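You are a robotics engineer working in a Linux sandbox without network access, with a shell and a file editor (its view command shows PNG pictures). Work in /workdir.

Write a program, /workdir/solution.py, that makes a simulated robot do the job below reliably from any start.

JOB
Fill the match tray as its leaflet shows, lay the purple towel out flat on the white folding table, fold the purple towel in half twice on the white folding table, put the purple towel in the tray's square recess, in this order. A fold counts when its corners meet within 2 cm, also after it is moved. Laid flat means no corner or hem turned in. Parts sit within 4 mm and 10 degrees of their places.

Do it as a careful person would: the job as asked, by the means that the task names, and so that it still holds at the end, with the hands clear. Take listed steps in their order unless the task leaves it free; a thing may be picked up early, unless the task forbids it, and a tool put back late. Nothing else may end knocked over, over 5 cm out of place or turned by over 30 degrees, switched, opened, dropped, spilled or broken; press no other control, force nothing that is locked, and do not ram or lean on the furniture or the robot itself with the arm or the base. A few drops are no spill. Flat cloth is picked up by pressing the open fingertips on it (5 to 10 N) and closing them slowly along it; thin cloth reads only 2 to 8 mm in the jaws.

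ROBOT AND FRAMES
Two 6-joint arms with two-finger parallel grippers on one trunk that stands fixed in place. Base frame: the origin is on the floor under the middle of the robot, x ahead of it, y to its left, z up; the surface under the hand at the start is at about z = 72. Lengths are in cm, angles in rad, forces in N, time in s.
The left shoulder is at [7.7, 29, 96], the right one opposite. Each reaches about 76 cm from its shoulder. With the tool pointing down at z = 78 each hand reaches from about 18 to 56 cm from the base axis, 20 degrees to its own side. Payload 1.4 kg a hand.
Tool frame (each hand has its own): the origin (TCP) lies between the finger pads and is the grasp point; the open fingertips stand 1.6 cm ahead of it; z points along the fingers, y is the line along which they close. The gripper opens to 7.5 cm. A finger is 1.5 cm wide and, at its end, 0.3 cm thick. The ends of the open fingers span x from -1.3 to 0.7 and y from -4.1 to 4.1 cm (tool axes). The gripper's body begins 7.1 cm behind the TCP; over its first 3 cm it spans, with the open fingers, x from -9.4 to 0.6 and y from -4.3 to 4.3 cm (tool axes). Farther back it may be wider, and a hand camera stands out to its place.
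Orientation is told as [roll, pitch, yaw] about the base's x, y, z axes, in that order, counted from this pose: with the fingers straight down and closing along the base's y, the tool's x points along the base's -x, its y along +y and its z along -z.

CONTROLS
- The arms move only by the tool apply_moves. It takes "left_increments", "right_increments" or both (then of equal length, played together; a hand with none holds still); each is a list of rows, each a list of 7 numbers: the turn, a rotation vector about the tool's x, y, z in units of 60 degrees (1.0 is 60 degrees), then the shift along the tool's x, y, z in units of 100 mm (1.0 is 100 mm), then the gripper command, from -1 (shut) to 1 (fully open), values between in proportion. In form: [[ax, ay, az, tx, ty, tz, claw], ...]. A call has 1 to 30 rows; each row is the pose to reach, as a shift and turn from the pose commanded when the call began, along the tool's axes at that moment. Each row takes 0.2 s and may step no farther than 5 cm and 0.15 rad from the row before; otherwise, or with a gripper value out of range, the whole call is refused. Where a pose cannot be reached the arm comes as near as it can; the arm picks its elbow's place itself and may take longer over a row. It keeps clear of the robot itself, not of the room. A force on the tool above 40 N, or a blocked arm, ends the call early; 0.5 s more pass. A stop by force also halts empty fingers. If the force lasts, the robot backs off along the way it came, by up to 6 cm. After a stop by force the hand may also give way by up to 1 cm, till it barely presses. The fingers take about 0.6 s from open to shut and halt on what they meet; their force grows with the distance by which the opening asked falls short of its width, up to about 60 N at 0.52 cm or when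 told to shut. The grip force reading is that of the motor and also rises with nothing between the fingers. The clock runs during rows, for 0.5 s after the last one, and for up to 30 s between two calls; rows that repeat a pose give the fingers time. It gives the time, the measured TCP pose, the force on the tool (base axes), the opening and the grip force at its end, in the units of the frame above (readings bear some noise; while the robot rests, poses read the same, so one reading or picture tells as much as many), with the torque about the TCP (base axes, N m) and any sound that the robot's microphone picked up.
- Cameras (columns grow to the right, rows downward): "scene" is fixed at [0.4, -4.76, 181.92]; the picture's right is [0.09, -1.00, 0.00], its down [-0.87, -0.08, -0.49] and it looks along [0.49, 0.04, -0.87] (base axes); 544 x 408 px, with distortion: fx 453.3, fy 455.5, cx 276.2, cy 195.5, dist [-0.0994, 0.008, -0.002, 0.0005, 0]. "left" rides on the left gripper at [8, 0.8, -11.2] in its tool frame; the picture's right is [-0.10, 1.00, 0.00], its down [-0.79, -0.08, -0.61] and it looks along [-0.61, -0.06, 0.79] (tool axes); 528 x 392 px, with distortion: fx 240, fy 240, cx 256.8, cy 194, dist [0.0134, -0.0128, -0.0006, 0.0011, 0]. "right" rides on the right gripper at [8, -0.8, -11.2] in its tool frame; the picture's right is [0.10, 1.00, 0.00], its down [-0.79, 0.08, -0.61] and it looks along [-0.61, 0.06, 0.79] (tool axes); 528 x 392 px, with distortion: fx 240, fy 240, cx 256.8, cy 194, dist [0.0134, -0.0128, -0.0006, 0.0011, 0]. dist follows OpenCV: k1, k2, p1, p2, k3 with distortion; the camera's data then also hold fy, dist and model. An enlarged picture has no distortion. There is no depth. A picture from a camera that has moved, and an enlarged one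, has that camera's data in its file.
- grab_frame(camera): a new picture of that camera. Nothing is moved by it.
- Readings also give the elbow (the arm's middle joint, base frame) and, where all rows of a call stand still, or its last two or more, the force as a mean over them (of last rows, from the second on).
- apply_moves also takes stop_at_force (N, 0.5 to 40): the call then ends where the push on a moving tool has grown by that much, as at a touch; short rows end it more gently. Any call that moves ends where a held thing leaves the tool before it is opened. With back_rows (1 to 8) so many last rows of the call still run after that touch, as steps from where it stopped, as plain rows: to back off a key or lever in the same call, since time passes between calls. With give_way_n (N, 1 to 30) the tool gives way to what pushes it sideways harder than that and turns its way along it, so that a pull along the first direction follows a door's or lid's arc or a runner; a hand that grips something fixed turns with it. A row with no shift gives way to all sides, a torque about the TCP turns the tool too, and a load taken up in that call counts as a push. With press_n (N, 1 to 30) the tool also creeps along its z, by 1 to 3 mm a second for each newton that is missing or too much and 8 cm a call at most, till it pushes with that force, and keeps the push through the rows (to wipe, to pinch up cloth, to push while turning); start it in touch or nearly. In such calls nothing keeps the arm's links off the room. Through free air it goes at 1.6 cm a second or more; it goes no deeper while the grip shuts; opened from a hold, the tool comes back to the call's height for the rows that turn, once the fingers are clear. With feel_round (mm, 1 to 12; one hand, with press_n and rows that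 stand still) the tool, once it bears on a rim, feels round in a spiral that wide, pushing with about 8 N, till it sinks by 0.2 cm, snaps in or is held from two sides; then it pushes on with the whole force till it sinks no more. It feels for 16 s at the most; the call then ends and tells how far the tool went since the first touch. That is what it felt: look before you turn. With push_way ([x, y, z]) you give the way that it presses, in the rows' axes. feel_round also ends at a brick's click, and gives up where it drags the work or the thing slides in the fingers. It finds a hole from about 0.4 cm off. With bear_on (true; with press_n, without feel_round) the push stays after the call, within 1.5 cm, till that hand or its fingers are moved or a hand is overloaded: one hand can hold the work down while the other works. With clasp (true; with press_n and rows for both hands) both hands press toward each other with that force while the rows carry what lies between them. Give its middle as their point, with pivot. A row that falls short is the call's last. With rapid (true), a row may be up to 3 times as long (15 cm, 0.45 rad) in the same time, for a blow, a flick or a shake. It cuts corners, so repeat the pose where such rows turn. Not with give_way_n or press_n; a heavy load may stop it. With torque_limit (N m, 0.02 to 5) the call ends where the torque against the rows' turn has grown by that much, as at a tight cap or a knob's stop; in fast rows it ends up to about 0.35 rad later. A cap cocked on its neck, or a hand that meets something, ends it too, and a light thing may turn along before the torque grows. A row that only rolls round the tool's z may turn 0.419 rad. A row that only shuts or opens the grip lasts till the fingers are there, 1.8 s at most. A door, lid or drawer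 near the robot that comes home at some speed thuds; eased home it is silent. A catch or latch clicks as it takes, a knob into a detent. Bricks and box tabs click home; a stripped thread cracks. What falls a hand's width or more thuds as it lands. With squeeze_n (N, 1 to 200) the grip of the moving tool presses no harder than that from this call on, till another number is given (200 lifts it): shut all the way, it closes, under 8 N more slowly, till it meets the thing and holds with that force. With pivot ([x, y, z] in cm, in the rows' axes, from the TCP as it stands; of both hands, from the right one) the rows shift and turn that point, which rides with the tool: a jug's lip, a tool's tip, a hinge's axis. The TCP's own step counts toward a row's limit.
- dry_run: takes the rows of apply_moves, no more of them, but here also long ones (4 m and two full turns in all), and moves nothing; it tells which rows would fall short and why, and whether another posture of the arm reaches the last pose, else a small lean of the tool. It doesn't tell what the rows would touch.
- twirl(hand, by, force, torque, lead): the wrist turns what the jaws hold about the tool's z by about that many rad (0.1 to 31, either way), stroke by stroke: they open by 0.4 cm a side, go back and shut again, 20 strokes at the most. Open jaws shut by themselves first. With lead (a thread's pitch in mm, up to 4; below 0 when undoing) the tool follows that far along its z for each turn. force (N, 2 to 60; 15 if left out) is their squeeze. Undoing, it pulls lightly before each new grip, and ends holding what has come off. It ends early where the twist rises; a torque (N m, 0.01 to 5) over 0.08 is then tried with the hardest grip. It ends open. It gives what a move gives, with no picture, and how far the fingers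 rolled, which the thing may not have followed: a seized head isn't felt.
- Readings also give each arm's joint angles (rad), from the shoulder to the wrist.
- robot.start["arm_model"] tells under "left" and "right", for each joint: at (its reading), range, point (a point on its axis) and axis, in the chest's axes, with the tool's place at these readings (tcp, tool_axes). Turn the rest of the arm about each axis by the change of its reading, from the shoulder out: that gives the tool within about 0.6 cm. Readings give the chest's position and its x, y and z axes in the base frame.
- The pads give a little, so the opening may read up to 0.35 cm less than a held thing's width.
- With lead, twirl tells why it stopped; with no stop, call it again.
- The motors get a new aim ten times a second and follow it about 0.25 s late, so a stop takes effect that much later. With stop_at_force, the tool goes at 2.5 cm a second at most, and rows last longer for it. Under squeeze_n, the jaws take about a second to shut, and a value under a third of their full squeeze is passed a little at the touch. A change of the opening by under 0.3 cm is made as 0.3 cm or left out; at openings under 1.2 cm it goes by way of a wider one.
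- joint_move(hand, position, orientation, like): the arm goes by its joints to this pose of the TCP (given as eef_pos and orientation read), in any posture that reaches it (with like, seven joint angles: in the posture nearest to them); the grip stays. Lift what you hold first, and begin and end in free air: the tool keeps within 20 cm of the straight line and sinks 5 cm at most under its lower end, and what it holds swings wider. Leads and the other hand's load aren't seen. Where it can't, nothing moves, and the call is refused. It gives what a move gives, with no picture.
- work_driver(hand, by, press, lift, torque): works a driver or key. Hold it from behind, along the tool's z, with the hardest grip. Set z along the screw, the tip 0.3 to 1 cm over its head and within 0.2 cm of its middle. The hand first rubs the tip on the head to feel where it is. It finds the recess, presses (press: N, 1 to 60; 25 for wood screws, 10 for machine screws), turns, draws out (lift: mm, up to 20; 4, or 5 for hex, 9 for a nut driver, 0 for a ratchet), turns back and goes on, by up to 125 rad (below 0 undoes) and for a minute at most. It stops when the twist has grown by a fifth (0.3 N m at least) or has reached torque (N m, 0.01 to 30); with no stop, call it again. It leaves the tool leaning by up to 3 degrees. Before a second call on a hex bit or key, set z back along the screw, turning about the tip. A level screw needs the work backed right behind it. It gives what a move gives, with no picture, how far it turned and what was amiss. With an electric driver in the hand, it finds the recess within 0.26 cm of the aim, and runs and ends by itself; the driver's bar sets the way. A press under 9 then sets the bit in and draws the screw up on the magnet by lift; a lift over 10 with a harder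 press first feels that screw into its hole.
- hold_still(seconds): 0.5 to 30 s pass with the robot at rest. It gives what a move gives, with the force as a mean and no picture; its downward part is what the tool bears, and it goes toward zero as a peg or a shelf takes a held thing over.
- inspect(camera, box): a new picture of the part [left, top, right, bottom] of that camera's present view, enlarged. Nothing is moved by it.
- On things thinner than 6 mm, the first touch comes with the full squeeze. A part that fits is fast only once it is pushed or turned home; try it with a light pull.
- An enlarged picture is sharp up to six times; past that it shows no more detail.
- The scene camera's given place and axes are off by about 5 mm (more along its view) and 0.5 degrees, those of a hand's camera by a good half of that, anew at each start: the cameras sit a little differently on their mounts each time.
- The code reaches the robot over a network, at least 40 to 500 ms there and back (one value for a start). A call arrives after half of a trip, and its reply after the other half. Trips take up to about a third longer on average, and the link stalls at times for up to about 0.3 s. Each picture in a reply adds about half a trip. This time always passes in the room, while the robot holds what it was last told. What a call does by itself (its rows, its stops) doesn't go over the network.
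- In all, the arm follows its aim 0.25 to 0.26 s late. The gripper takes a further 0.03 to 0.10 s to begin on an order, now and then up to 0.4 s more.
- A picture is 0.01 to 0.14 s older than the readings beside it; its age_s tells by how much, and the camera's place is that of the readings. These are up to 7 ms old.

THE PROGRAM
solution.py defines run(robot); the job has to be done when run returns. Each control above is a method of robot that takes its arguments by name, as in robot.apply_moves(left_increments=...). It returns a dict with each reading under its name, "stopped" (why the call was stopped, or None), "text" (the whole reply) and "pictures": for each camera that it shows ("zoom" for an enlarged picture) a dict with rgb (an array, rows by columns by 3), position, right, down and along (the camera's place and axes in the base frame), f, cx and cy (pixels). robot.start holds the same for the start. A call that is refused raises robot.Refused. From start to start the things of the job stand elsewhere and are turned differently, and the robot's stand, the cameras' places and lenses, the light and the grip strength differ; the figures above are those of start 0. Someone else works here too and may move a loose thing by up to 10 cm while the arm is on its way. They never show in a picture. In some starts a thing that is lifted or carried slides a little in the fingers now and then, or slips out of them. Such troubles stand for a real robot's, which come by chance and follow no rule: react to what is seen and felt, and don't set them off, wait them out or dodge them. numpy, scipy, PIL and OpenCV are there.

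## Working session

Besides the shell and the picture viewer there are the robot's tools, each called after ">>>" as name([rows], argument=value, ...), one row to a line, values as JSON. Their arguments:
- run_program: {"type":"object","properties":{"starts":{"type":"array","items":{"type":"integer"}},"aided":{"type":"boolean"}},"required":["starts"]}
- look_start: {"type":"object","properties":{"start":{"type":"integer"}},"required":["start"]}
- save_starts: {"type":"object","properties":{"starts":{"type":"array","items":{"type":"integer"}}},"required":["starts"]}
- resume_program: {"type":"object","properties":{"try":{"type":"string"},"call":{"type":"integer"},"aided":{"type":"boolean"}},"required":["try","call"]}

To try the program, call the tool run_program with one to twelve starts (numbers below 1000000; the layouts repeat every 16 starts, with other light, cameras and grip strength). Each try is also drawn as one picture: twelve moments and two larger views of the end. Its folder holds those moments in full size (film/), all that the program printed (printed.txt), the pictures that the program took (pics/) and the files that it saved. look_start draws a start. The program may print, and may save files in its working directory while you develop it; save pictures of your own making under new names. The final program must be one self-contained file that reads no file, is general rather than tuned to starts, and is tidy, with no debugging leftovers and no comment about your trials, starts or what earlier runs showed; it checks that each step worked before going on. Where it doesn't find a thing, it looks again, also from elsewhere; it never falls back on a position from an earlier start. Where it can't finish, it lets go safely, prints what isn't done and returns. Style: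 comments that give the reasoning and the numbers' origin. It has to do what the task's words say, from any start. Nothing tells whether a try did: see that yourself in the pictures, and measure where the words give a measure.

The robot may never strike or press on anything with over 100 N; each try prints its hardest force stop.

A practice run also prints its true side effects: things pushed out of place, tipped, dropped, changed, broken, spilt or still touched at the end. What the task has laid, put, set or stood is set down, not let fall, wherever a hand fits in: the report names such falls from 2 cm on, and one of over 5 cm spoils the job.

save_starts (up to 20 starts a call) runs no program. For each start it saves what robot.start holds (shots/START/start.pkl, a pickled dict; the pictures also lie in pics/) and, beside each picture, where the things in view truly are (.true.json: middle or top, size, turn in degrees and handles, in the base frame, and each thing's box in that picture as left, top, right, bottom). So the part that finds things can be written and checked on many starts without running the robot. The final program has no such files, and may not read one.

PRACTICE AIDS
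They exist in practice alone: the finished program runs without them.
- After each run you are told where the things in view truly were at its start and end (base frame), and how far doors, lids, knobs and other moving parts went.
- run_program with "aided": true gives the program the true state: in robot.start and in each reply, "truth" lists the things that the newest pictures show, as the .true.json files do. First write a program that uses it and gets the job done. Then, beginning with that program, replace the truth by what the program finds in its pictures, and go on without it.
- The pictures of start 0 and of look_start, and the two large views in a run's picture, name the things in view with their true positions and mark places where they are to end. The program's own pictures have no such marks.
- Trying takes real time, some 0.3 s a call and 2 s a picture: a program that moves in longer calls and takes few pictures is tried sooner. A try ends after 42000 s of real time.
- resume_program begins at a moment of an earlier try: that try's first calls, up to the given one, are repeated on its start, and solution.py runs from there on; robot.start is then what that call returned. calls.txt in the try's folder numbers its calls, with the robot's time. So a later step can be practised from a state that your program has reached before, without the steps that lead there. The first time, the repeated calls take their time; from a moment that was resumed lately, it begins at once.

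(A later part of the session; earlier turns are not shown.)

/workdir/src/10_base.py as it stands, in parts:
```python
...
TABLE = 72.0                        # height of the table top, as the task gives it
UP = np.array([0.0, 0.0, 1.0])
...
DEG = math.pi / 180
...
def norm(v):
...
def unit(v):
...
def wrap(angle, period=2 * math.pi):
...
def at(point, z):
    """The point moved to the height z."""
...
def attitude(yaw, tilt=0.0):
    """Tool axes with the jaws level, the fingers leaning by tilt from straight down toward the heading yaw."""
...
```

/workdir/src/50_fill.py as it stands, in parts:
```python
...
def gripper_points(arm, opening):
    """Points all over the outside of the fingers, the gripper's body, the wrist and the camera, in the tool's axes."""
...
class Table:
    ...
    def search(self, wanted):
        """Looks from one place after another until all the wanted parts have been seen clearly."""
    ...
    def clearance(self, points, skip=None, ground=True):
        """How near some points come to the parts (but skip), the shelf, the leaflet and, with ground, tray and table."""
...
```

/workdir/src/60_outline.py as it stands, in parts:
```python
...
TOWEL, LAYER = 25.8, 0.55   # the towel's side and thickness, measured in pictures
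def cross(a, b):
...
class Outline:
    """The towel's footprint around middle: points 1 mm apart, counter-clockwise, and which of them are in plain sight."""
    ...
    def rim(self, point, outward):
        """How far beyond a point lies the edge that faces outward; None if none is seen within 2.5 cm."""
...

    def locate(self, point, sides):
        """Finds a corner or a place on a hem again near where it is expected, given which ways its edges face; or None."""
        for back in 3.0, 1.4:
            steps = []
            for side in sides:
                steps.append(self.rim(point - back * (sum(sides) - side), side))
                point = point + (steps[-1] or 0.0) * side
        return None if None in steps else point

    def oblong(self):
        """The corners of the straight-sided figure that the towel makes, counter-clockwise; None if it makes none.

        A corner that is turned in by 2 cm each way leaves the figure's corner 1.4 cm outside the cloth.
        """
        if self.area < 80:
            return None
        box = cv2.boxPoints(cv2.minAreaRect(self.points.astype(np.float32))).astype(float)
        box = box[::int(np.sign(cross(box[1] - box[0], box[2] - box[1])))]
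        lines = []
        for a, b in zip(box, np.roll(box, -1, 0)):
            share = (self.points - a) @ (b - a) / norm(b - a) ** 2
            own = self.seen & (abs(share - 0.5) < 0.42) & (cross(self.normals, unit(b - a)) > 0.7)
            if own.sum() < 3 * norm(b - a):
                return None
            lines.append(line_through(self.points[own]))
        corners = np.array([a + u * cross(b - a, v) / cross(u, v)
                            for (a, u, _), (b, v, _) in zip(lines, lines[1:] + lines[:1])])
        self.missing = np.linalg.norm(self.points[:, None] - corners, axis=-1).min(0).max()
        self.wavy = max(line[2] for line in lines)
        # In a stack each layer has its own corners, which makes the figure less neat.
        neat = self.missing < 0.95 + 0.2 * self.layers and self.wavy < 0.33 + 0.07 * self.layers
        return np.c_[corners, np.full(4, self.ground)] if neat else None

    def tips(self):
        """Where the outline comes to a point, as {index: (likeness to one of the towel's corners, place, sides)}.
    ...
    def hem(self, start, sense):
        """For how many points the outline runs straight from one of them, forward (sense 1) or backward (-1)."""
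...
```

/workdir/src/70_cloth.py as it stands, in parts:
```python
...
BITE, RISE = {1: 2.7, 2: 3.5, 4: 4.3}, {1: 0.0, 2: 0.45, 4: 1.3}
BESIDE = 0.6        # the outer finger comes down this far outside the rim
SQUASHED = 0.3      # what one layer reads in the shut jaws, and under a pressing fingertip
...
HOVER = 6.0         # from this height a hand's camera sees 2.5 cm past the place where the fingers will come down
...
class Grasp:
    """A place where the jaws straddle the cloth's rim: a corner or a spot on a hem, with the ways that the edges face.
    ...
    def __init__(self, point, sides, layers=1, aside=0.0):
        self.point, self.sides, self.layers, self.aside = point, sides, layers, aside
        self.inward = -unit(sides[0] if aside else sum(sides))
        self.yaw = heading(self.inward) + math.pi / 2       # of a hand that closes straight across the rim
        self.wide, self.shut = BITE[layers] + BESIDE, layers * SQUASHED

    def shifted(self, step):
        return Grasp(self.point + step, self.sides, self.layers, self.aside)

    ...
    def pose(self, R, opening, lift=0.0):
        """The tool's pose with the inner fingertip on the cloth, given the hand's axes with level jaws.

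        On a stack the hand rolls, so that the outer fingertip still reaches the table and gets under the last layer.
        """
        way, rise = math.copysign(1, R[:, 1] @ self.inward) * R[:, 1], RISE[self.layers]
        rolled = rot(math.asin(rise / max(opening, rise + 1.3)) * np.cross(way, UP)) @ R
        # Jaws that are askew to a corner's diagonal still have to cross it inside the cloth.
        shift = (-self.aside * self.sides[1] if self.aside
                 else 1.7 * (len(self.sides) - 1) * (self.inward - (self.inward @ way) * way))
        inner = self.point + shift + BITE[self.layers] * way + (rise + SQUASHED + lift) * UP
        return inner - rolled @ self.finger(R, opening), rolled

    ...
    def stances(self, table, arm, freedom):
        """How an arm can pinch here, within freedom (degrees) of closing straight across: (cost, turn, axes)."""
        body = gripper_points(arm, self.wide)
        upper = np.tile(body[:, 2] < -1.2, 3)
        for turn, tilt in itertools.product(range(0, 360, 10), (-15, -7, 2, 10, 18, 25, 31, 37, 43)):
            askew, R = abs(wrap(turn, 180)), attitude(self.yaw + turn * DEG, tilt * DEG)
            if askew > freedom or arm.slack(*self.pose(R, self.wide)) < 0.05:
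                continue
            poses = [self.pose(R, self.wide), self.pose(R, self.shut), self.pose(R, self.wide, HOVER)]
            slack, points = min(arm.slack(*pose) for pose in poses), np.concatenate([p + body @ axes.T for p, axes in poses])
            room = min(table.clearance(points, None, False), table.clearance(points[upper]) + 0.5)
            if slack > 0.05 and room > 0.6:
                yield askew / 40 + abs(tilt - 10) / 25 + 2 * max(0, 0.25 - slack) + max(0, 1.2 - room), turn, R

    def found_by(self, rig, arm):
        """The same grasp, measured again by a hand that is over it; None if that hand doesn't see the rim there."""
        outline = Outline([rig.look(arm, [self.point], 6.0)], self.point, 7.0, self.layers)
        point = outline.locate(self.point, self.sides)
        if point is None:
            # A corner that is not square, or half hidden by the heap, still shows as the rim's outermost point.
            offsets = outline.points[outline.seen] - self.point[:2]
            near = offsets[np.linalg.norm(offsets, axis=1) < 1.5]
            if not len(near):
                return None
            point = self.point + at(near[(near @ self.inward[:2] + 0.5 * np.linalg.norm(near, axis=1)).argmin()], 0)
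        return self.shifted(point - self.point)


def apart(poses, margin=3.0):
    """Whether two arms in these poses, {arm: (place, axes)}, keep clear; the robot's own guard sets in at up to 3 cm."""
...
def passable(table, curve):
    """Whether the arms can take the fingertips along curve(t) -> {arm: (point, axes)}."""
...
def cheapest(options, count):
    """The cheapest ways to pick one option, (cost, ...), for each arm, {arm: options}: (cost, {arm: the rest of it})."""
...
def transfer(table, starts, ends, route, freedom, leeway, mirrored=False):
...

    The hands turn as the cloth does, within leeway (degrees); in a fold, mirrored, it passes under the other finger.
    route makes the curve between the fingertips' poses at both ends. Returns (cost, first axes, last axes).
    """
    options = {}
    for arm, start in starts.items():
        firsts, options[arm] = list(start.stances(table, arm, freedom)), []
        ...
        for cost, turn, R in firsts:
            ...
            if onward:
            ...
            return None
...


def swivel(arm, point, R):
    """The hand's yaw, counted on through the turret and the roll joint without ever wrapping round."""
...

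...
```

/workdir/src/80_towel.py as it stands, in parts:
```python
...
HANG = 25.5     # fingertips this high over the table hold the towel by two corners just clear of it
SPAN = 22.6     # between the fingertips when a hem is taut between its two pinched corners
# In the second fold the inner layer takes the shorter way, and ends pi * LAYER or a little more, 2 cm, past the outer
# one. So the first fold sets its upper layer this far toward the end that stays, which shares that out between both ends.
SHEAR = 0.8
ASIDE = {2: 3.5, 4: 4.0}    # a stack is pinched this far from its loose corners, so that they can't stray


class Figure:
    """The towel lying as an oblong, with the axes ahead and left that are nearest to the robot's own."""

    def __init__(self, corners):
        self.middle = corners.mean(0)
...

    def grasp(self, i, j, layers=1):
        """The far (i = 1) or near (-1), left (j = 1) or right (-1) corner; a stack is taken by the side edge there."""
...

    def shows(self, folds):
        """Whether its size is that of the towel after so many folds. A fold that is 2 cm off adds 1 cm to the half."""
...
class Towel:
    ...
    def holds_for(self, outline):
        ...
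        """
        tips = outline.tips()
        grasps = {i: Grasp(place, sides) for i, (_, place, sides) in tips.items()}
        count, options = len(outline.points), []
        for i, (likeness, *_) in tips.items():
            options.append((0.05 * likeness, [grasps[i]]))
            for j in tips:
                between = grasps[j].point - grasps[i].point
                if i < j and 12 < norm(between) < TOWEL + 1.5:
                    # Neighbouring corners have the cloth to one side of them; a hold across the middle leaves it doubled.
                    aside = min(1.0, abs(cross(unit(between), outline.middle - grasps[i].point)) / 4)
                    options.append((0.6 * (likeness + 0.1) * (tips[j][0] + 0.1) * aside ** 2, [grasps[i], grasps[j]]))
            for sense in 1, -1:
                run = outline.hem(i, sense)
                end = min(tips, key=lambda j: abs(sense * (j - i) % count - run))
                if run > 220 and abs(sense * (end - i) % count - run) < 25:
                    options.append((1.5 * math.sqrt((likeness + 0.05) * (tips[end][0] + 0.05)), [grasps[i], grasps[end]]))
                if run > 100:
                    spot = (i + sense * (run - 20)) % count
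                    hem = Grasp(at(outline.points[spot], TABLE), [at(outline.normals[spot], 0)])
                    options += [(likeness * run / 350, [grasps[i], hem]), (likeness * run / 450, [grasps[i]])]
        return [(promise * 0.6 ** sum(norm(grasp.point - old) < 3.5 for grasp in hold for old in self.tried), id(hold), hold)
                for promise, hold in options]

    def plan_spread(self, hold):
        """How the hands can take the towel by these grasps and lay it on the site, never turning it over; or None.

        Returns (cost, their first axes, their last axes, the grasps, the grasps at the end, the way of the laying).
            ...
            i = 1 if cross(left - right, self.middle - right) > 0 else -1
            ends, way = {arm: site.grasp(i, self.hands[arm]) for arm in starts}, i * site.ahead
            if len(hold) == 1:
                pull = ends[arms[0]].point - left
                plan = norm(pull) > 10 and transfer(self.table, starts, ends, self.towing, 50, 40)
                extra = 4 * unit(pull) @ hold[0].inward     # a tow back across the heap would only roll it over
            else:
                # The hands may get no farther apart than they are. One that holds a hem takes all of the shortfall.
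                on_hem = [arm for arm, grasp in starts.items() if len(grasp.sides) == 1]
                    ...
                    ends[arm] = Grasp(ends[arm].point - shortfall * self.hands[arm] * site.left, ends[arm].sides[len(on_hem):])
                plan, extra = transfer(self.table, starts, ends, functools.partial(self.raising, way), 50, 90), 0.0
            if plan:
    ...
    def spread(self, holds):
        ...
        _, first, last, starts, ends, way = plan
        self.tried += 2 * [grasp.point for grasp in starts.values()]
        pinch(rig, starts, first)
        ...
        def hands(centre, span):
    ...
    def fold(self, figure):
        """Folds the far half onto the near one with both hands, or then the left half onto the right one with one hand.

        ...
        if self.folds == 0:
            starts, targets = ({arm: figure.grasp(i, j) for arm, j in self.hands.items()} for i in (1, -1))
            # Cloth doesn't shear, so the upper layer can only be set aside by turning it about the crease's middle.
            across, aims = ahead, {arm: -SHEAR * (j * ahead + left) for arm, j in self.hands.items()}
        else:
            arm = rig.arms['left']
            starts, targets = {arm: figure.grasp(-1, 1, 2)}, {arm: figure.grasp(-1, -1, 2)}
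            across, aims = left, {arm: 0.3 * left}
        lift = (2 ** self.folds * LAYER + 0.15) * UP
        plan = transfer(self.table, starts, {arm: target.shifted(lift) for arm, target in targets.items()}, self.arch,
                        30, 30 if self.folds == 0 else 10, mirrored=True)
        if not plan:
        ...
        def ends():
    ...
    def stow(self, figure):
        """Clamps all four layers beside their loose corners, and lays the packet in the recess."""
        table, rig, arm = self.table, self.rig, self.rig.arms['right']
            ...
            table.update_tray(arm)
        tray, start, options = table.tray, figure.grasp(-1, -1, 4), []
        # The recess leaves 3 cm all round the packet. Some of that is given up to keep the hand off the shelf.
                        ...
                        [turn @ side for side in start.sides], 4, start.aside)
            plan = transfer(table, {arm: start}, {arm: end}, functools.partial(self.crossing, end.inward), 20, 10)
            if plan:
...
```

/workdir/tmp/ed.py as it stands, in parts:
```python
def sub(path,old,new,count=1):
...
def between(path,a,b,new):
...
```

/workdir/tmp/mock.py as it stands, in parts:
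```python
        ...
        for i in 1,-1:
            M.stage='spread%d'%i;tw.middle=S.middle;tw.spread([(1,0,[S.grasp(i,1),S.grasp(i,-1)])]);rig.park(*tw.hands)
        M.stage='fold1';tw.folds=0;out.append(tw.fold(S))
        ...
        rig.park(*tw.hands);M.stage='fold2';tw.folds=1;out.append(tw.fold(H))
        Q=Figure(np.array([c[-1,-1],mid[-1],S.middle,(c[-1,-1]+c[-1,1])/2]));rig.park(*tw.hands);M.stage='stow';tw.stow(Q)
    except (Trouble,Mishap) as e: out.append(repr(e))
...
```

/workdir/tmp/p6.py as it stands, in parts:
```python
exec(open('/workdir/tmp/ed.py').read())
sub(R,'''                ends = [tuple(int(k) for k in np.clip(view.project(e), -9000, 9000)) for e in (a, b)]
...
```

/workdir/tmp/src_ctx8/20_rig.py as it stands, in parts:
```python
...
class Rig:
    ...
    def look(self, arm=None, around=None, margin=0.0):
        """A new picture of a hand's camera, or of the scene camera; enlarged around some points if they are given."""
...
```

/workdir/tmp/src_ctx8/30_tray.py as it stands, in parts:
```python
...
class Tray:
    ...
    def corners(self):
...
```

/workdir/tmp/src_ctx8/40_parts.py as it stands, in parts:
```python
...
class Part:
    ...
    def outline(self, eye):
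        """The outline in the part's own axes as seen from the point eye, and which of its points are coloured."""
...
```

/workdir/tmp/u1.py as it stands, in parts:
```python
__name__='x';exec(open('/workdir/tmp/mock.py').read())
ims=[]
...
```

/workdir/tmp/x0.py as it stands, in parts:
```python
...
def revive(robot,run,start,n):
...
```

View /workdir/tmp/a.png

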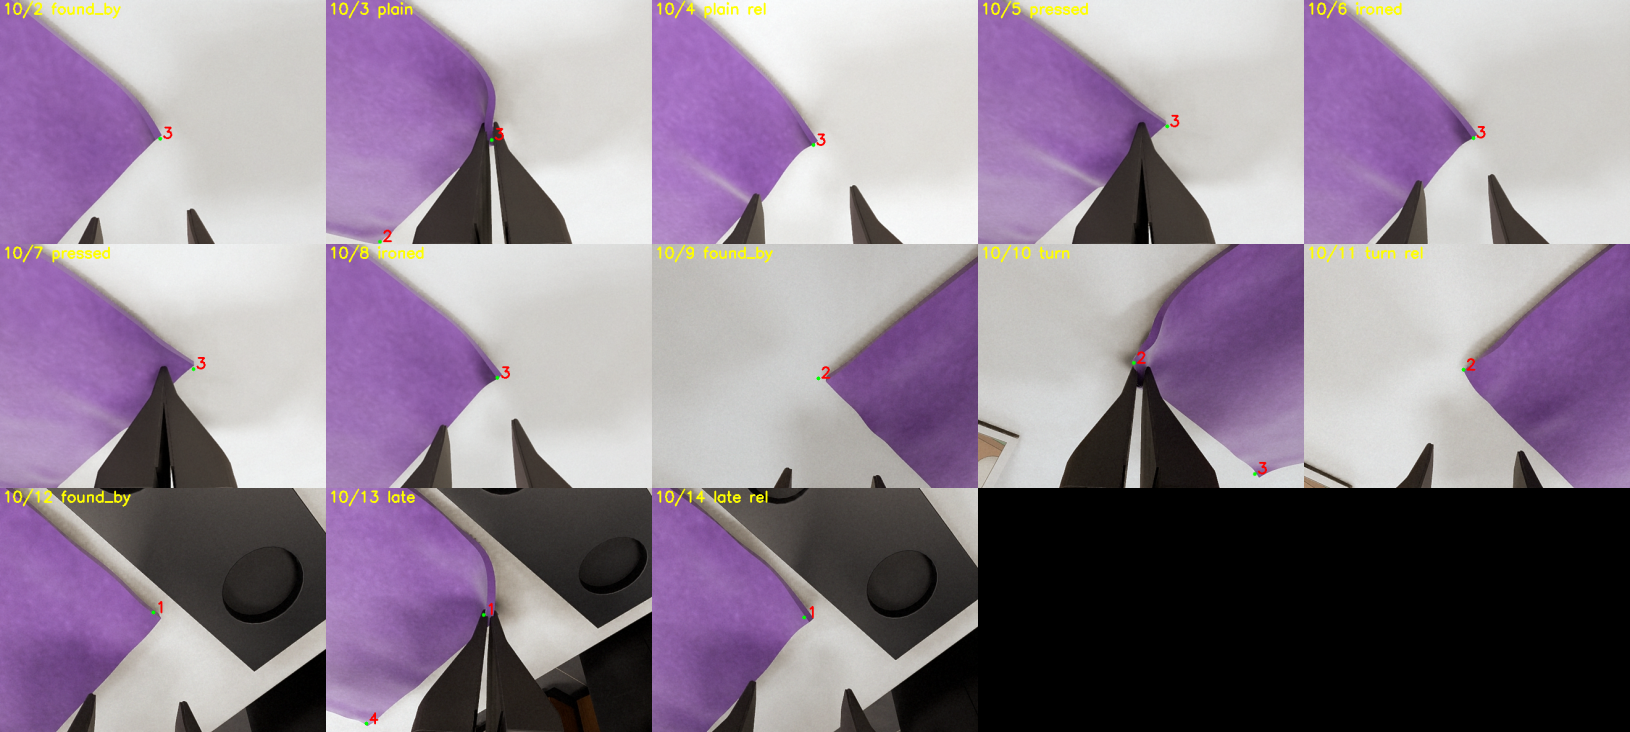

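```bash
cd /workdir && cat > tmp/pm.py <<'EOF'
import sys,re,numpy as np
np.set_printoptions(precision=1,suppress=True,linewidth=200,floatmode='fixed',sign=' ')
array=np.array
for s in sys.argv[2:]:
    L=open(f'/workdir/runs/{sys.argv[1]}_start{s}/dev.txt').read().split('\n');out=[];pend=[];first=False;tips=None;prev=None
    for l in L:
        if '] pinch [' in l: first=True
        if '] follow ' in l and 'RAISED' not in l: tips=eval(l[l.index('[(',20):])
        if '   own [[' in l and first and prev is not None:
            first=False;o=array(eval(re.search(r'(\[\[.*\]\])',l)[1]))
            for side,tip,_,_,gap in tips:
                k=np.linalg.norm(o-tip,axis=1).argmin()
                if np.linalg.norm(o[k]-tip)<3 and gap<.55: pend.append((k,'%s c%d z%.1f g%.2f up%.1f'%(side,k+1,prev[k,2]-72.3,gap,o[k,2]-tip[2])))
        if '] fold True' in l: pend=[(k,t+' F') for k,t in pend]
        if 'TRUE open' in l:
            prev=array(eval(re.search(r'(\[\[.*\]\])',l)[1]));out+=['%s->%.1f'%(t,prev[k,2]-72.3) for k,t in pend];pend=[]
    print(s,' | '.join(out))
EOF
python3 tmp/pm.py 015 0 1 3 6 8 9 10 11 13 20 21
```

```text
0 l c4 z0.5 g0.38 up1.0->0.6 | l c3 z0.3 g0.27 up0.3->0.8 | r c2 z1.0 g0.46 up1.4->0.5 | l c4 z0.8 g0.30 up0.9->0.8 | r c1 z0.2 g0.26 up0.4->1.1 | l c3 z0.8 g0.30 up0.9 F->1.1 | r c2 z0.0 g0.36 up-0.0 F->2.0
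1 l c4 z0.3 g0.27 up0.7->0.8 | l c3 z0.2 g0.23 up0.3->0.7 | r c2 z0.0 g0.42 up0.1->0.0 | l c3 z0.7 g0.27 up0.9 F->1.2 | r c2 z0.0 g0.46 up-0.1 F->2.4
3 l c4 z0.5 g0.37 up0.5->0.6 | l c3 z0.5 g0.30 up1.0 F->1.2 | r c2 z0.0 g0.42 up-0.1 F->2.5
6 l c4 z0.5 g0.41 up-0.0->0.0 | l c3 z0.4 g0.31 up1.0->0.9 | r c2 z0.0 g0.35 up0.1->0.0 | l c3 z0.9 g0.31 up1.0 F->1.5 | r c2 z0.0 g0.35 up0.2 F->2.2
8 l c4 z0.5 g0.45 up0.9->0.5 | l c3 z0.3 g0.23 up0.9->0.9 | r c2 z0.8 g0.46 up1.2->0.1 | r c2 z0.1 g0.40 up0.3->0.0 | l c4 z0.6 g0.43 up0.8->0.5 | r c3 z0.8 g0.23 up0.6->0.9 | l c4 z0.5 g0.44 up0.5 F->1.8 | r c3 z0.9 g0.23 up1.1 F->1.1
9 l c4 z0.5 g0.42 up0.6->0.5 | l c3 z1.0 g0.23 up0.9->1.0 | r c2 z0.0 g0.39 up0.3->0.0 | l c3 z1.0 g0.23 up1.0 F->1.2 | r c2 z0.0 g0.44 up-0.1 F->2.5
10 l c4 z0.4 g0.42 up0.5->0.5 | l c3 z0.4 g0.29 up0.8->0.9 | l c3 z0.9 g0.31 up1.1 F->1.5 | r c2 z0.0 g0.42 up-0.2 F->2.4
11 l c4 z0.5 g0.34 up0.0->0.3 | l c3 z0.3 g0.30 up0.9->0.9 | r c1 z1.0 g0.18 up0.8->1.0 | l c3 z0.8 g0.30 up0.9->1.1 | r c4 z0.3 g0.26 up0.2->0.9 | l c2 z0.0 g0.35 up-0.2 F->2.3 | r c1 z0.9 g0.32 up0.9 F->1.2
13 r c2 z0.0 g0.21 up-0.4->0.3 | l c4 z0.1 g0.46 up0.2->0.0 | r c3 z0.3 g0.21 up0.2->0.9 | l c4 z0.0 g0.46 up-0.0 F->2.1 | r c3 z0.9 g0.32 up1.2 F->0.8
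20 l c4 z0.4 g0.37 up0.2->0.6 | l c3 z0.3 g0.30 up0.6->0.8 | l c4 z0.6 g0.41 up0.2->0.5 | r c1 z1.2 g0.39 up0.3->0.8 | l c3 z0.8 g0.30 up0.4 F->1.4 | r c2 z0.0 g0.32 up-0.0 F->2.3 | l c1 z0.8 g0.23 up0.8->0.6 | r c3 z1.2 g0.28 up0.1->0.9
21 l c4 z0.5 g0.25 up0.7->0.6 | l c3 z0.3 g0.25 up0.8->0.8 | r c2 z0.5 g0.48 up1.0->0.7 | r c4 z0.7 g0.42 up0.8->0.4 | l c3 z0.8 g0.31 up0.2->1.1 | r c4 z0.4 g0.39 up-0.2->0.4 | l c2 z0.3 g0.34 up0.8->1.1 | r c1 z0.5 g0.28 up0.8->0.7 | l c3 z1.0 g0.34 up0.7->1.2 | r c4 z0.4 g0.42 up-0.1->0.4 | l c2 z0.9 g0.28 up1.2->0.8 | r c1 z0.7 g0.22 up1.2->1.1
```

```bash
cd /workdir
python3 - <<'EOF'
exec(open('/workdir/tmp/ed.py').read());W='80_towel.py';C='70_cloth.py'
between(W,"ASIDE = {2","\n\n\nclass Figure","ASIDE = 5.0     # a pinch leaves a crease that would curl a corner for good, so hems are pinched this far from their ends")
between(W,"    def grasp(self, i, j, layers=1):","    def shows",'''    def hem(self, i, j):
        """The grasp on the far (i = 1) or near (-1) hem, beside its left (j = 1) or right (-1) corner."""
        return Grasp(self.corners[i, j], [i * self.ahead, j * self.left], 1, ASIDE)

    def side(self, i, j, layers):
        """The grasp in the middle of a stack's left or right side, measured from its far or near corner."""
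        return Grasp(self.corners[i, j], [j * self.left, i * self.ahead], layers, np.mean(self.depths) / 2)

    def grasp(self, i, j):
        return Grasp(self.corners[i, j], [j * self.left, i * self.ahead])

''')
sub(W,"{arm: figure.grasp(i, j) for arm, j in self.hands.items()}","{arm: figure.hem(i, j) for arm, j in self.hands.items()}")
sub(W,"{arm: -SHEAR * (j * ahead + left) for arm","{arm: -SHEAR * (j * (1 - 2 * ASIDE / TOWEL) * ahead + (1 - 2 * BITE[1] / TOWEL) * left) for arm")
sub(W,"{arm: figure.grasp(-1, 1, 2)}, {arm: figure.grasp(-1, -1, 2)}","{arm: figure.side(-1, 1, 2)}, {arm: figure.side(-1, -1, 2)}")
sub(W,"30, 30 if self.folds == 0 else 10, mirrored=True)","20, 0, mirrored=True)")
sub(W,"figure.grasp(-1, -1, 4), []","figure.side(1, 1, 4), []")
EOF
python3 tmp/mock.py "[0,3,9,12,5]" 1.0
```

```text
0 tray [ 39.5 -29.9] site [41.62 12.39] -2 [True, True] 5s spread1 [(-47,10),(43,25)] >[(-45,10),(45,25)] spread-1 [(43,10),(-227,10)] >[(45,2),(-225,10)] fold1 [(-92,10),(88,37)] >[(-92,10),(88,37)] fold2 [(-2,10)] >[(-2,10)] stow [(8,37)] >[(10,10)]
       {'spread1': [0.19, 6.88, 4.86], 'spread-1': [0.03, 1.36, 5.98], 'fold1': [0.3, 7.21, 3.8], 'fold2': [0.41, 5.83, 9.0], 'stow': [0.27, 1.59, 9.0]}
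3 tray [ 34.5 -19.9] site [39.93 23.87] -15 [True, True, "Trouble('the recess is out of reach')"] 3s spread1 [(-60,10),(30,25)] >[(-53,10),(37,31)] spread-1 [(30,10),(-240,25)] >[(37,10),(-233,10)] fold1 [(-115,10),(75,37)] >[(-95,2),(75,43)] fold2 [(-15,10)] >[(-15,10)]
       {'spread1': [0.15, 5.56, 5.69], 'spread-1': [0.05, 0.8, 7.13], 'fold1': [0.1, 3.02, 3.42], 'fold2': [0.41, 1.51, 9.0], 'stow': [0.3, 9.0, 9.0]}
9 tray [ 39.5 -29.9] site [42.74 15.24] -7 [True, True] 4s spread1 [(-52,10),(38,25)] >[(-53,10),(37,25)] spread-1 [(38,10),(-232,10)] >[(37,10),(-233,10)] fold1 [(-97,10),(-267,43)] >[(-97,18),(73,31)] fold2 [(-7,10)] >[(-7,10)] stow [(13,43)] >[(20,10)]
       {'spread1': [0.18, 8.29, 4.86], 'spread-1': [0.04, 0.8, 6.05], 'fold1': [0.19, 6.96, 3.18], 'fold2': [0.41, 5.74, 9.0], 'stow': [0.27, 2.52, 9.0]}
12 tray [ 34.5 -39.9] site [39.75  5.46] -6 [False, True] 5s spread1 [(-51,10),(39,10)] >[(-45,18),(45,18)] spread-1 [(39,10),(-231,18)] >[(45,2),(-225,10)] fold2 [(-6,10)] >[(-6,10)] stow [(-6,25)] >[(0,2)]
       {'spread1': [0.36, 8.23, 3.11], 'spread-1': [0.03, 1.22, 6.06], 'fold2': [0.41, 2.93, 9.0], 'stow': [0.15, 1.25, 9.0]}
5 tray [ 34.5 -34.9] site [39.68  7.62] 3 [False, True] 5s spread1 [(-42,10),(48,18)] >[(-45,10),(45,18)] spread-1 [(58,10),(-222,10)] >[(55,10),(-225,10)] fold2 [(3,10)] >[(3,10)] stow [(3,18)] >[(0,2)]
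       {'spread1': [0.24, 8.21, 3.57], 'spread-1': [0.03, 1.41, 3.85], 'fold2': [0.4, 3.36, 9.0], 'stow': [0.1, 1.34, 9.0]}
```

```bash
cd /workdir && python3 - <<'EOF'
exec(open('/workdir/tmp/ed.py').read());W='80_towel.py';C='70_cloth.py';O='60_outline.py'
between(O,"    def locate(self, point, sides):","    def oblong",'''    def locate(self, point, sides, aside=0.0):
        """Finds a corner or a place on a hem again near where it is expected, given which ways its edges face; or None.

        With aside, the first edge is measured that far from the corner, and the second may be out of sight.
        """
        for back in 3.0, 1.4:
            steps = []
            for side, distance in zip(sides, (aside or back, back)):
                steps.append(self.rim(point - distance * (sum(sides) - side), side))
                point = point + (steps[-1] or 0.0) * side
        return None if None in steps[:1 if aside else 2] else point

''')
sub(C,'''        self.wide, self.shut = BITE[layers] + BESIDE, layers * SQUASHED
''','''        self.wide, self.shut = BITE[layers] + BESIDE, layers * SQUASHED
        self.rim = point - aside * sides[-1]
        self.spot = self.rim + BITE[layers] * self.inward   # where the inner finger presses
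''')
between(C,"        # Jaws that are askew to a corner","        return inner - rolled",'''        # Jaws that are askew to a corner's diagonal still have to cross it inside the cloth.
        shift = 1.7 * (self.inward - (self.inward @ way) * way) if len(self.sides) == 2 and not self.aside else 0.0
        inner = self.rim + shift + BITE[self.layers] * way + (rise + SQUASHED + lift) * UP
''')
between(C,"        body = gripper_points(arm, self.wide)","    def found_by",'''        body = gripper_points(arm, self.wide)
        upper = np.tile(body[:, 2] < -4, 3)
        for turn, tilt in itertools.product(range(0, 360, 10), (-15, -7, 2, 10, 18, 25, 31, 36, 41)):
            askew, R = abs(wrap(turn, 180)), attitude(self.yaw + turn * DEG, tilt * DEG)
            if askew > freedom or arm.slack(*self.pose(R, self.wide)) < 0.05:
                continue
            poses = [self.pose(R, self.wide), self.pose(R, self.shut), self.pose(R, self.wide, HOVER)]
            slack, points = min(arm.slack(*pose) for pose in poses), np.concatenate([p + body @ axes.T for p, axes in poses])
            # All but the fingers stay above the ball rest, which is 1.2 cm high, and the tray.
            room = min(table.clearance(points, None, False), table.clearance(points[upper]) - 0.9)
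            if slack > 0.05 and room > 0.6:
                yield askew / 40 + ((tilt - 10) / 26) ** 2 + 2 * max(0, 0.25 - slack) + max(0, 1.2 - room), turn, tilt, R

''')
between(C,"        outline = Outline([rig.look(arm, [self.point], 6.0)]","        return self.shifted(point - self.point)",'''        outline = Outline([rig.look(arm, [self.point, self.rim], 5.5)], self.rim, 7.0 + self.aside / 2, self.layers)
        point = outline.locate(self.point, self.sides, self.aside)
        if point is None:
            # A corner that is not square, or half hidden by the heap, still shows as the rim's outermost point.
            offsets = outline.points[outline.seen] - self.rim[:2]
            near = offsets[np.linalg.norm(offsets, axis=1) < 1.5]
            if not len(near):
                return None
            point = self.point + at(near[(near @ self.inward[:2] + 0.5 * np.linalg.norm(near, axis=1)).argmin()], 0)
''')
between(C,"    options = {}\n    for arm, start in starts.items():","def swivel",'''    def clear(grasps, choices, count):
        """A few of the cheapest choices in which the arms keep apart, low and lifted."""
        return itertools.islice(((cost, pick) for cost, pick in cheapest(choices, count) if all(
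            apart({arm: grasps[arm].pose(pick[arm][0], grasps[arm].shut, lift) for arm in pick}) for lift in (0, HOVER))),
            0, count // 50, 3)

    options = {}
    for arm, start in starts.items():
        firsts, options[arm] = list(start.stances(table, arm, freedom)), []
        lasts = list(ends[arm].stances(table, arm, freedom + leeway)) if firsts else []
        for cost, turn, tilt, R in firsts:
            twists = [math.hypot(wrap(last[1] - (180 - turn if mirrored else turn), 360), last[2] - tilt) for last in lasts]
            # The hand takes the shorter way round, which must not lead through the stop of its roll joint.
            onward = [(0.6 * last[0] + twist / 30, last[3]) for last, twist in zip(lasts, twists) if twist <= leeway
                      and abs(swivel(arm, ends[arm].point, last[3]) - swivel(arm, start.point, R)) < 170 * DEG]
            if onward:
                options[arm].append((cost + min(one[0] for one in onward), R, onward))
        if not options[arm]:
            return None
    for cost, pick in clear(starts, options, 1800):
        for _, last in clear(ends, {arm: onward for arm, (_, onward) in pick.items()}, 600):
            axes = [{arm: one[0] for arm, one in choice.items()} for choice in (pick, last)]
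            held = [{arm: grasps[arm].held(R) for arm, R in each.items()} for grasps, each in zip((starts, ends), axes)]
            if passable(table, route(*held)):
                return cost, *axes
    return None


''')
sub(C,"The hands turn as the cloth does, within leeway","The hands turn as the cloth does and keep their tilt, within leeway")
sub(C,"within freedom (degrees) of closing straight across: (cost, turn, axes)","within freedom (degrees) of closing straight across: (cost, turn, tilt, axes)")
between(W,"    def hem(self, i, j):","    def shows",'''    def hem(self, i, j, aside=ASIDE, edges=2):
        """The grasp on the far (i = 1) or near (-1) hem, beside its left (j = 1) or right (-1) corner."""
        return Grasp(self.corners[i, j], [i * self.ahead, j * self.left][:edges], 1, aside)

    def side(self, j, layers):
        """The grasp in the middle of a stack's left or right side."""
        return Grasp(self.corners[-1, j], [j * self.left, -self.ahead], layers, np.mean(self.depths) / 2)

''')
between(W,"        tips = outline.tips()\n","        return [(promise",'''        tips = outline.tips()
        grasps = {i: Grasp(place, sides) for i, (_, place, sides) in tips.items()}
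        count, options = len(outline.points), []
        for i, (likeness, corner, _) in tips.items():
            options.append((0.05 * likeness, [grasps[i]]))
            for j in tips:
                between = grasps[j].point - corner
                if i < j and 12 < norm(between) < TOWEL + 1.5:
                    # Neighbouring corners have the cloth to one side of them; a hold across the middle leaves it doubled.
                    aside = min(1.0, abs(cross(unit(between), outline.middle - corner)) / 4)
                    options.append((0.4 * (likeness + 0.1) * (tips[j][0] + 0.1) * aside ** 2, [grasps[i], grasps[j]]))
            for sense in 1, -1:
                run = outline.hem(i, sense)
                if run < 100:
                    continue
                spot = at(outline.points[(i + sense * min(run - 15, round(10 * (TOWEL - ASIDE)))) % count], TABLE)
                along = unit(spot - corner)
                outward = sense * np.cross(along, UP)
                # A short hem has to leave room for both hands.
                first = Grasp(corner, [outward, -along], 1, np.interp(run, (140, 200), (3.0, ASIDE)))
                options += [(likeness * run / 330, [first, Grasp(spot, [outward])]), (likeness * run / 450, [first])]
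                end = min(tips, key=lambda j: abs(sense * (j - i) % count - run))
                if sense == 1 and run > 220 and abs((end - i) % count - run) < 25:
                    options.append((1.5 * math.sqrt((likeness + 0.05) * (tips[end][0] + 0.05)),
                                    [first, Grasp(tips[end][1], [outward, along], 1, ASIDE)]))
''')
sub(W,"sum(norm(grasp.point - old) < 3.5","sum(norm(grasp.spot - old) < 4")
sub(W,"2 * [grasp.point for grasp","2 * [grasp.spot for grasp")
sub(W,"ends, way = {arm: site.grasp(i, self.hands[arm]) for arm in starts}, i * site.ahead","ends = {arm: site.hem(i, self.hands[arm], start.aside, len(start.sides)) for arm, start in starts.items()}\n            way = i * site.ahead")
between(W,"                # The hands may get no farther","                plan, extra = ",'''                # The hands stay as far apart as they are. One that holds a plain hem takes all of the shortfall.
                loose = [arm for arm, grasp in starts.items() if len(grasp.sides) == 1] or list(starts)
                shortfall = np.subtract(*(math.dist(*(grasp.spot for grasp in each.values())) for each in (ends, starts)))
                for arm in loose:
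                    ends[arm] = ends[arm].shifted(-shortfall / len(loose) * self.hands[arm] * site.left)
''')
sub(W,"self.towing, 50, 40)","self.towing, 50, 60)")
between(W,"SPAN = 22.6","# In the second fold","")
sub(W,"or then the left half onto the right one with one hand","or then the right half onto the left one with one hand")
sub(W,"{arm: -SHEAR * (j * (1","{arm: SHEAR * (j * (1")
sub(W,"{arm: figure.side(-1, 1, 2)}, {arm: figure.side(-1, -1, 2)}","{arm: figure.side(-1, 2)}, {arm: figure.side(1, 2)}")
sub(W,"{arm: 0.3 * left}","{arm: -0.3 * left}")
sub(W,"20, 0, mirrored=True)","20, 9, mirrored=True)")
sub(W,"figure.side(1, 1, 4), []","figure.side(-1, 4), []")
sub(W,"self.crossing, end.inward), 20, 10)","self.crossing, end.inward), 20, 30)")
sub(W,"Clamps all four layers beside their loose corners, and lays the packet in the recess.","Takes the packet by its last crease, where no layer can slip out or shift, and lays it in the recess.")
EOF
python3 - <<'EOF'
s=open('/workdir/tmp/mock.py').read()
s=s.replace("[S.grasp(i,1),S.grasp(i,-1)]","[S.hem(i,1),S.hem(i,-1)]").replace("Q=Figure(np.array([c[-1,-1],mid[-1],S.middle,(c[-1,-1]+c[-1,1])/2]))","Q=Figure(np.array([c[-1,1],mid[1],S.middle,(c[-1,-1]+c[-1,1])/2]))")
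open('/workdir/tmp/mock.py','w').write(s)
EOF
python3 tmp/mock.py "[0,3,9,12,5,11]" 1.0 & python3 tmp/u1.py "[(11,0,134),(11,1,136),(11,5,129),(11,6,134),(11,7,130),(11,11,137),(11,20,16),(15,0,65),(15,1,67),(15,9,65),(15,10,62),(15,11,67)]" 4; wait
```

```text
0 134 scene area 218 seen True [0.26, np.float64(0.19), 0.19, 0.04, 0.04]
   hold 1 cost 3.4 way 1.0 [('l', 2, array([62.75,  9.25]), (-26, 41), (-45, 41)), ('r', 2, array([62.82, -9.13]), (12, 31), (45, 41))] 1.5s
1 136 scene area 226 seen True [0.3, 0.22, np.float64(0.17), np.float64(0.09), 0.05]
   hold 1 cost -0.0 way -1.0 [('l', 2, array([64.8 ,  8.12]), (-9, 31), (70, 18))] 1.4s
5 129 left area 212 seen True [0.28, 0.21, 0.18, 0.04, 0.04]
   hold 1 cost -1.7 way -1.0 [('l', 2, array([57.35,  3.96]), (2, 25), (70, 25))] 3.3s
6 134 scene area 252 seen True [0.11, 0.1, 0.08, 0.06, 0.05]
   hold 0 cost 3.7 way -1.0 [('l', 2, array([65.68, 10.56]), (-23, 36), (45, -7)), ('r', 2, array([53.12, -0.66]), (66, 31), (-225, 31))] 0.9s
7 130 scene area 270 seen True [0.39, 0.29, 0.28, 0.23, 0.21]
   hold 0 cost 5.3 way -1.0 [('l', 2, array([58.39,  9.64]), (-89, 41), (-60, 36)), ('r', 1, array([46.69, -0.36]), (41, 31), (90, 36))] 2.7s
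11 137 right area 258 seen True [0.2, 0.15, 0.12, 0.09, np.float64(0.09)]
   hold 1 cost -3.0 way -1.0 [('l', 2, array([59.21, 25.13]), (31, 18), (82, 18))] 1.6s
20 16 scene area 259 seen True [0.34, 0.27, 0.25, 0.22, 0.2]
   hold 1 cost 4.4 way -1.0 [('l', 2, array([64.08,  9.  ]), (-17, 36), (55, 10)), ('r', 2, array([50.33, -0.94]), (60, 36), (-235, 41))] 1.7s
0 65 right area 341 seen True [0.35, 0.28, 0.25, 0.23, 0.21]
   hold 0 cost 1.8 way 1.0 [('l', 2, array([53.65, 23.21]), (-100, 18), (-90, 18)), ('r', 1, array([50.14,  3.73]), (80, 36), (90, 36))] 0.8s
1 67 scene area 512 seen True [1.05, 0.78, 0.59, 0.59, 0.46]
   hold 0 cost 2.9 way 1.0 [('l', 2, array([52.55, 22.77]), (-80, 10), (-90, 10)), ('r', 2, array([57.32, -2.39]), (90, 41), (90, 36))] 0.7s
9 65 right area 332 seen True [0.26, 0.2, 0.19, 0.19, 0.15]
   hold 2 cost -0.1 way -1.0 [('l', 2, array([53.61, 25.04]), (-11, 10), (82, 10))] 1.8s
10 62 right area 584 seen False [0.71, 0.39, 0.29, 0.29, 0.28]
   hold 0 cost 5.0 way -1.0 [('l', 2, array([51.66, 23.84]), (59, -7), (-248, -15)), ('r', 2, array([26.6, 20.1]), (39, 25), (-268, 25))] 1.6s
11 67 scene area 481 seen True [1.03, 0.51, 0.49, 0.44, 0.38]
   hold 3 cost 2.6 way 1.0 [('l', 2, array([55.2 , 32.01]), (-98, 10), (-98, 10)), ('r', 1, array([52.33, 12.01]), (82, 41), (82, 41))] 2.3s
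0 tray [ 39.5 -29.9] site [41.62 12.39] -2 [True, True] 6s spread1 [(-92,10),(88,36)] >[(-90,10),(90,36)] spread-1 [(-92,25),(88,25)] >[(-90,25),(90,25)] fold1 [(-92,10),(88,36)] >[(-92,10),(88,36)] fold2 [(-2,10)] >[(-2,10)] stow [(-2,10)] >[(0,10)]
       {'spread1': [0.09, 3.64, 3.28], 'spread-1': [0.03, 6.1, 3.36], 'fold1': [0.3, 6.87, 3.71], 'fold2': [0.41, 5.82, 9.0], 'stow': [0.27, 3.41, 9.0]}
3 tray [ 34.5 -19.9] site [39.93 23.87] -15 [True, True, "Trouble('the recess is out of reach')"] 4s spread1 [(-105,10),(75,36)] >[(-98,10),(72,41)] spread-1 [(-95,18),(75,31)] >[(-88,18),(82,31)] fold1 [(-105,10),(75,36)] >[(-105,10),(75,36)] fold2 [(-15,2)] >[(-15,2)]
       {'spread1': [0.01, 1.85, 3.53], 'spread-1': [0.03, 3.5, 2.94], 'fold1': [0.08, 2.65, 3.17], 'fold2': [0.41, 2.84, 9.0], 'stow': [0.3, 9.0, 9.0]}
9 tray [ 39.5 -29.9] site [42.74 15.24] -7 [True, True] 5s spread1 [(-97,10),(83,36)] >[(-98,10),(82,36)] spread-1 [(-97,25),(83,25)] >[(-98,25),(82,25)] fold1 [(-97,10),(83,36)] >[(-97,10),(83,36)] fold2 [(-7,10)] >[(-7,10)] stow [(-7,10)] >[(0,10)]
       {'spread1': [0.03, 4.46, 3.28], 'spread-1': [0.03, 4.68, 3.36], 'fold1': [0.19, 6.83, 3.71], 'fold2': [0.41, 5.71, 9.0], 'stow': [0.27, 3.41, 9.0]}
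12 tray [ 34.5 -39.9] site [39.75  5.46] -6 [True, True] 6s spread1 [(-96,25),(84,25)] >[(-90,25),(90,25)] spread-1 [(-96,25),(84,25)] >[(-90,25),(90,25)] fold1 [(-96,25),(84,25)] >[(-96,25),(84,25)] fold2 [(-6,10)] >[(-6,10)] stow [(4,18)] >[(-10,2)]
       {'spread1': [0.29, 7.28, 3.11], 'spread-1': [0.03, 4.96, 3.28], 'fold1': [0.38, 4.19, 3.74], 'fold2': [0.41, 2.9, 9.0], 'stow': [0.3, 0.76, 9.0]}
5 tray [ 34.5 -34.9] site [39.68  7.62] 3 [True, True] 5s spread1 [(-87,18),(-267,31)] >[(-90,18),(90,31)] spread-1 [(-87,25),(-267,25)] >[(-90,25),(90,25)] fold1 [(-87,18),(-267,31)] >[(-87,18),(-267,31)] fold2 [(3,10)] >[(3,10)] stow [(-7,2)] >[(-10,2)]
       {'spread1': [0.18, 5.11, 3.03], 'spread-1': [0.04, 5.42, 3.32], 'fold1': [0.4, 5.49, 3.65], 'fold2': [0.37, 3.37, 9.0], 'stow': [0.31, 1.46, 9.0]}
11 tray [ 34.5 -19.9] site [39.9  21.83] -11 [True, True] 4s spread1 [(-101,10),(79,36)] >[(-98,10),(82,41)] spread-1 [(-101,18),(79,31)] >[(-98,18),(82,31)] fold1 [(-101,10),(79,36)] >[(-101,10),(79,36)] fold2 [(-11,10)] >[(-11,10)] stow [(-181,-7)] >[(10,-7)]
       {'spread1': [0.01, 1.17, 3.8], 'spread-1': [0.01, 4.17, 3.31], 'fold1': [0.27, 3.32, 3.46], 'fold2': [0.41, 2.15, 9.0], 'stow': [0.12, 1.52, 9.0]}
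```

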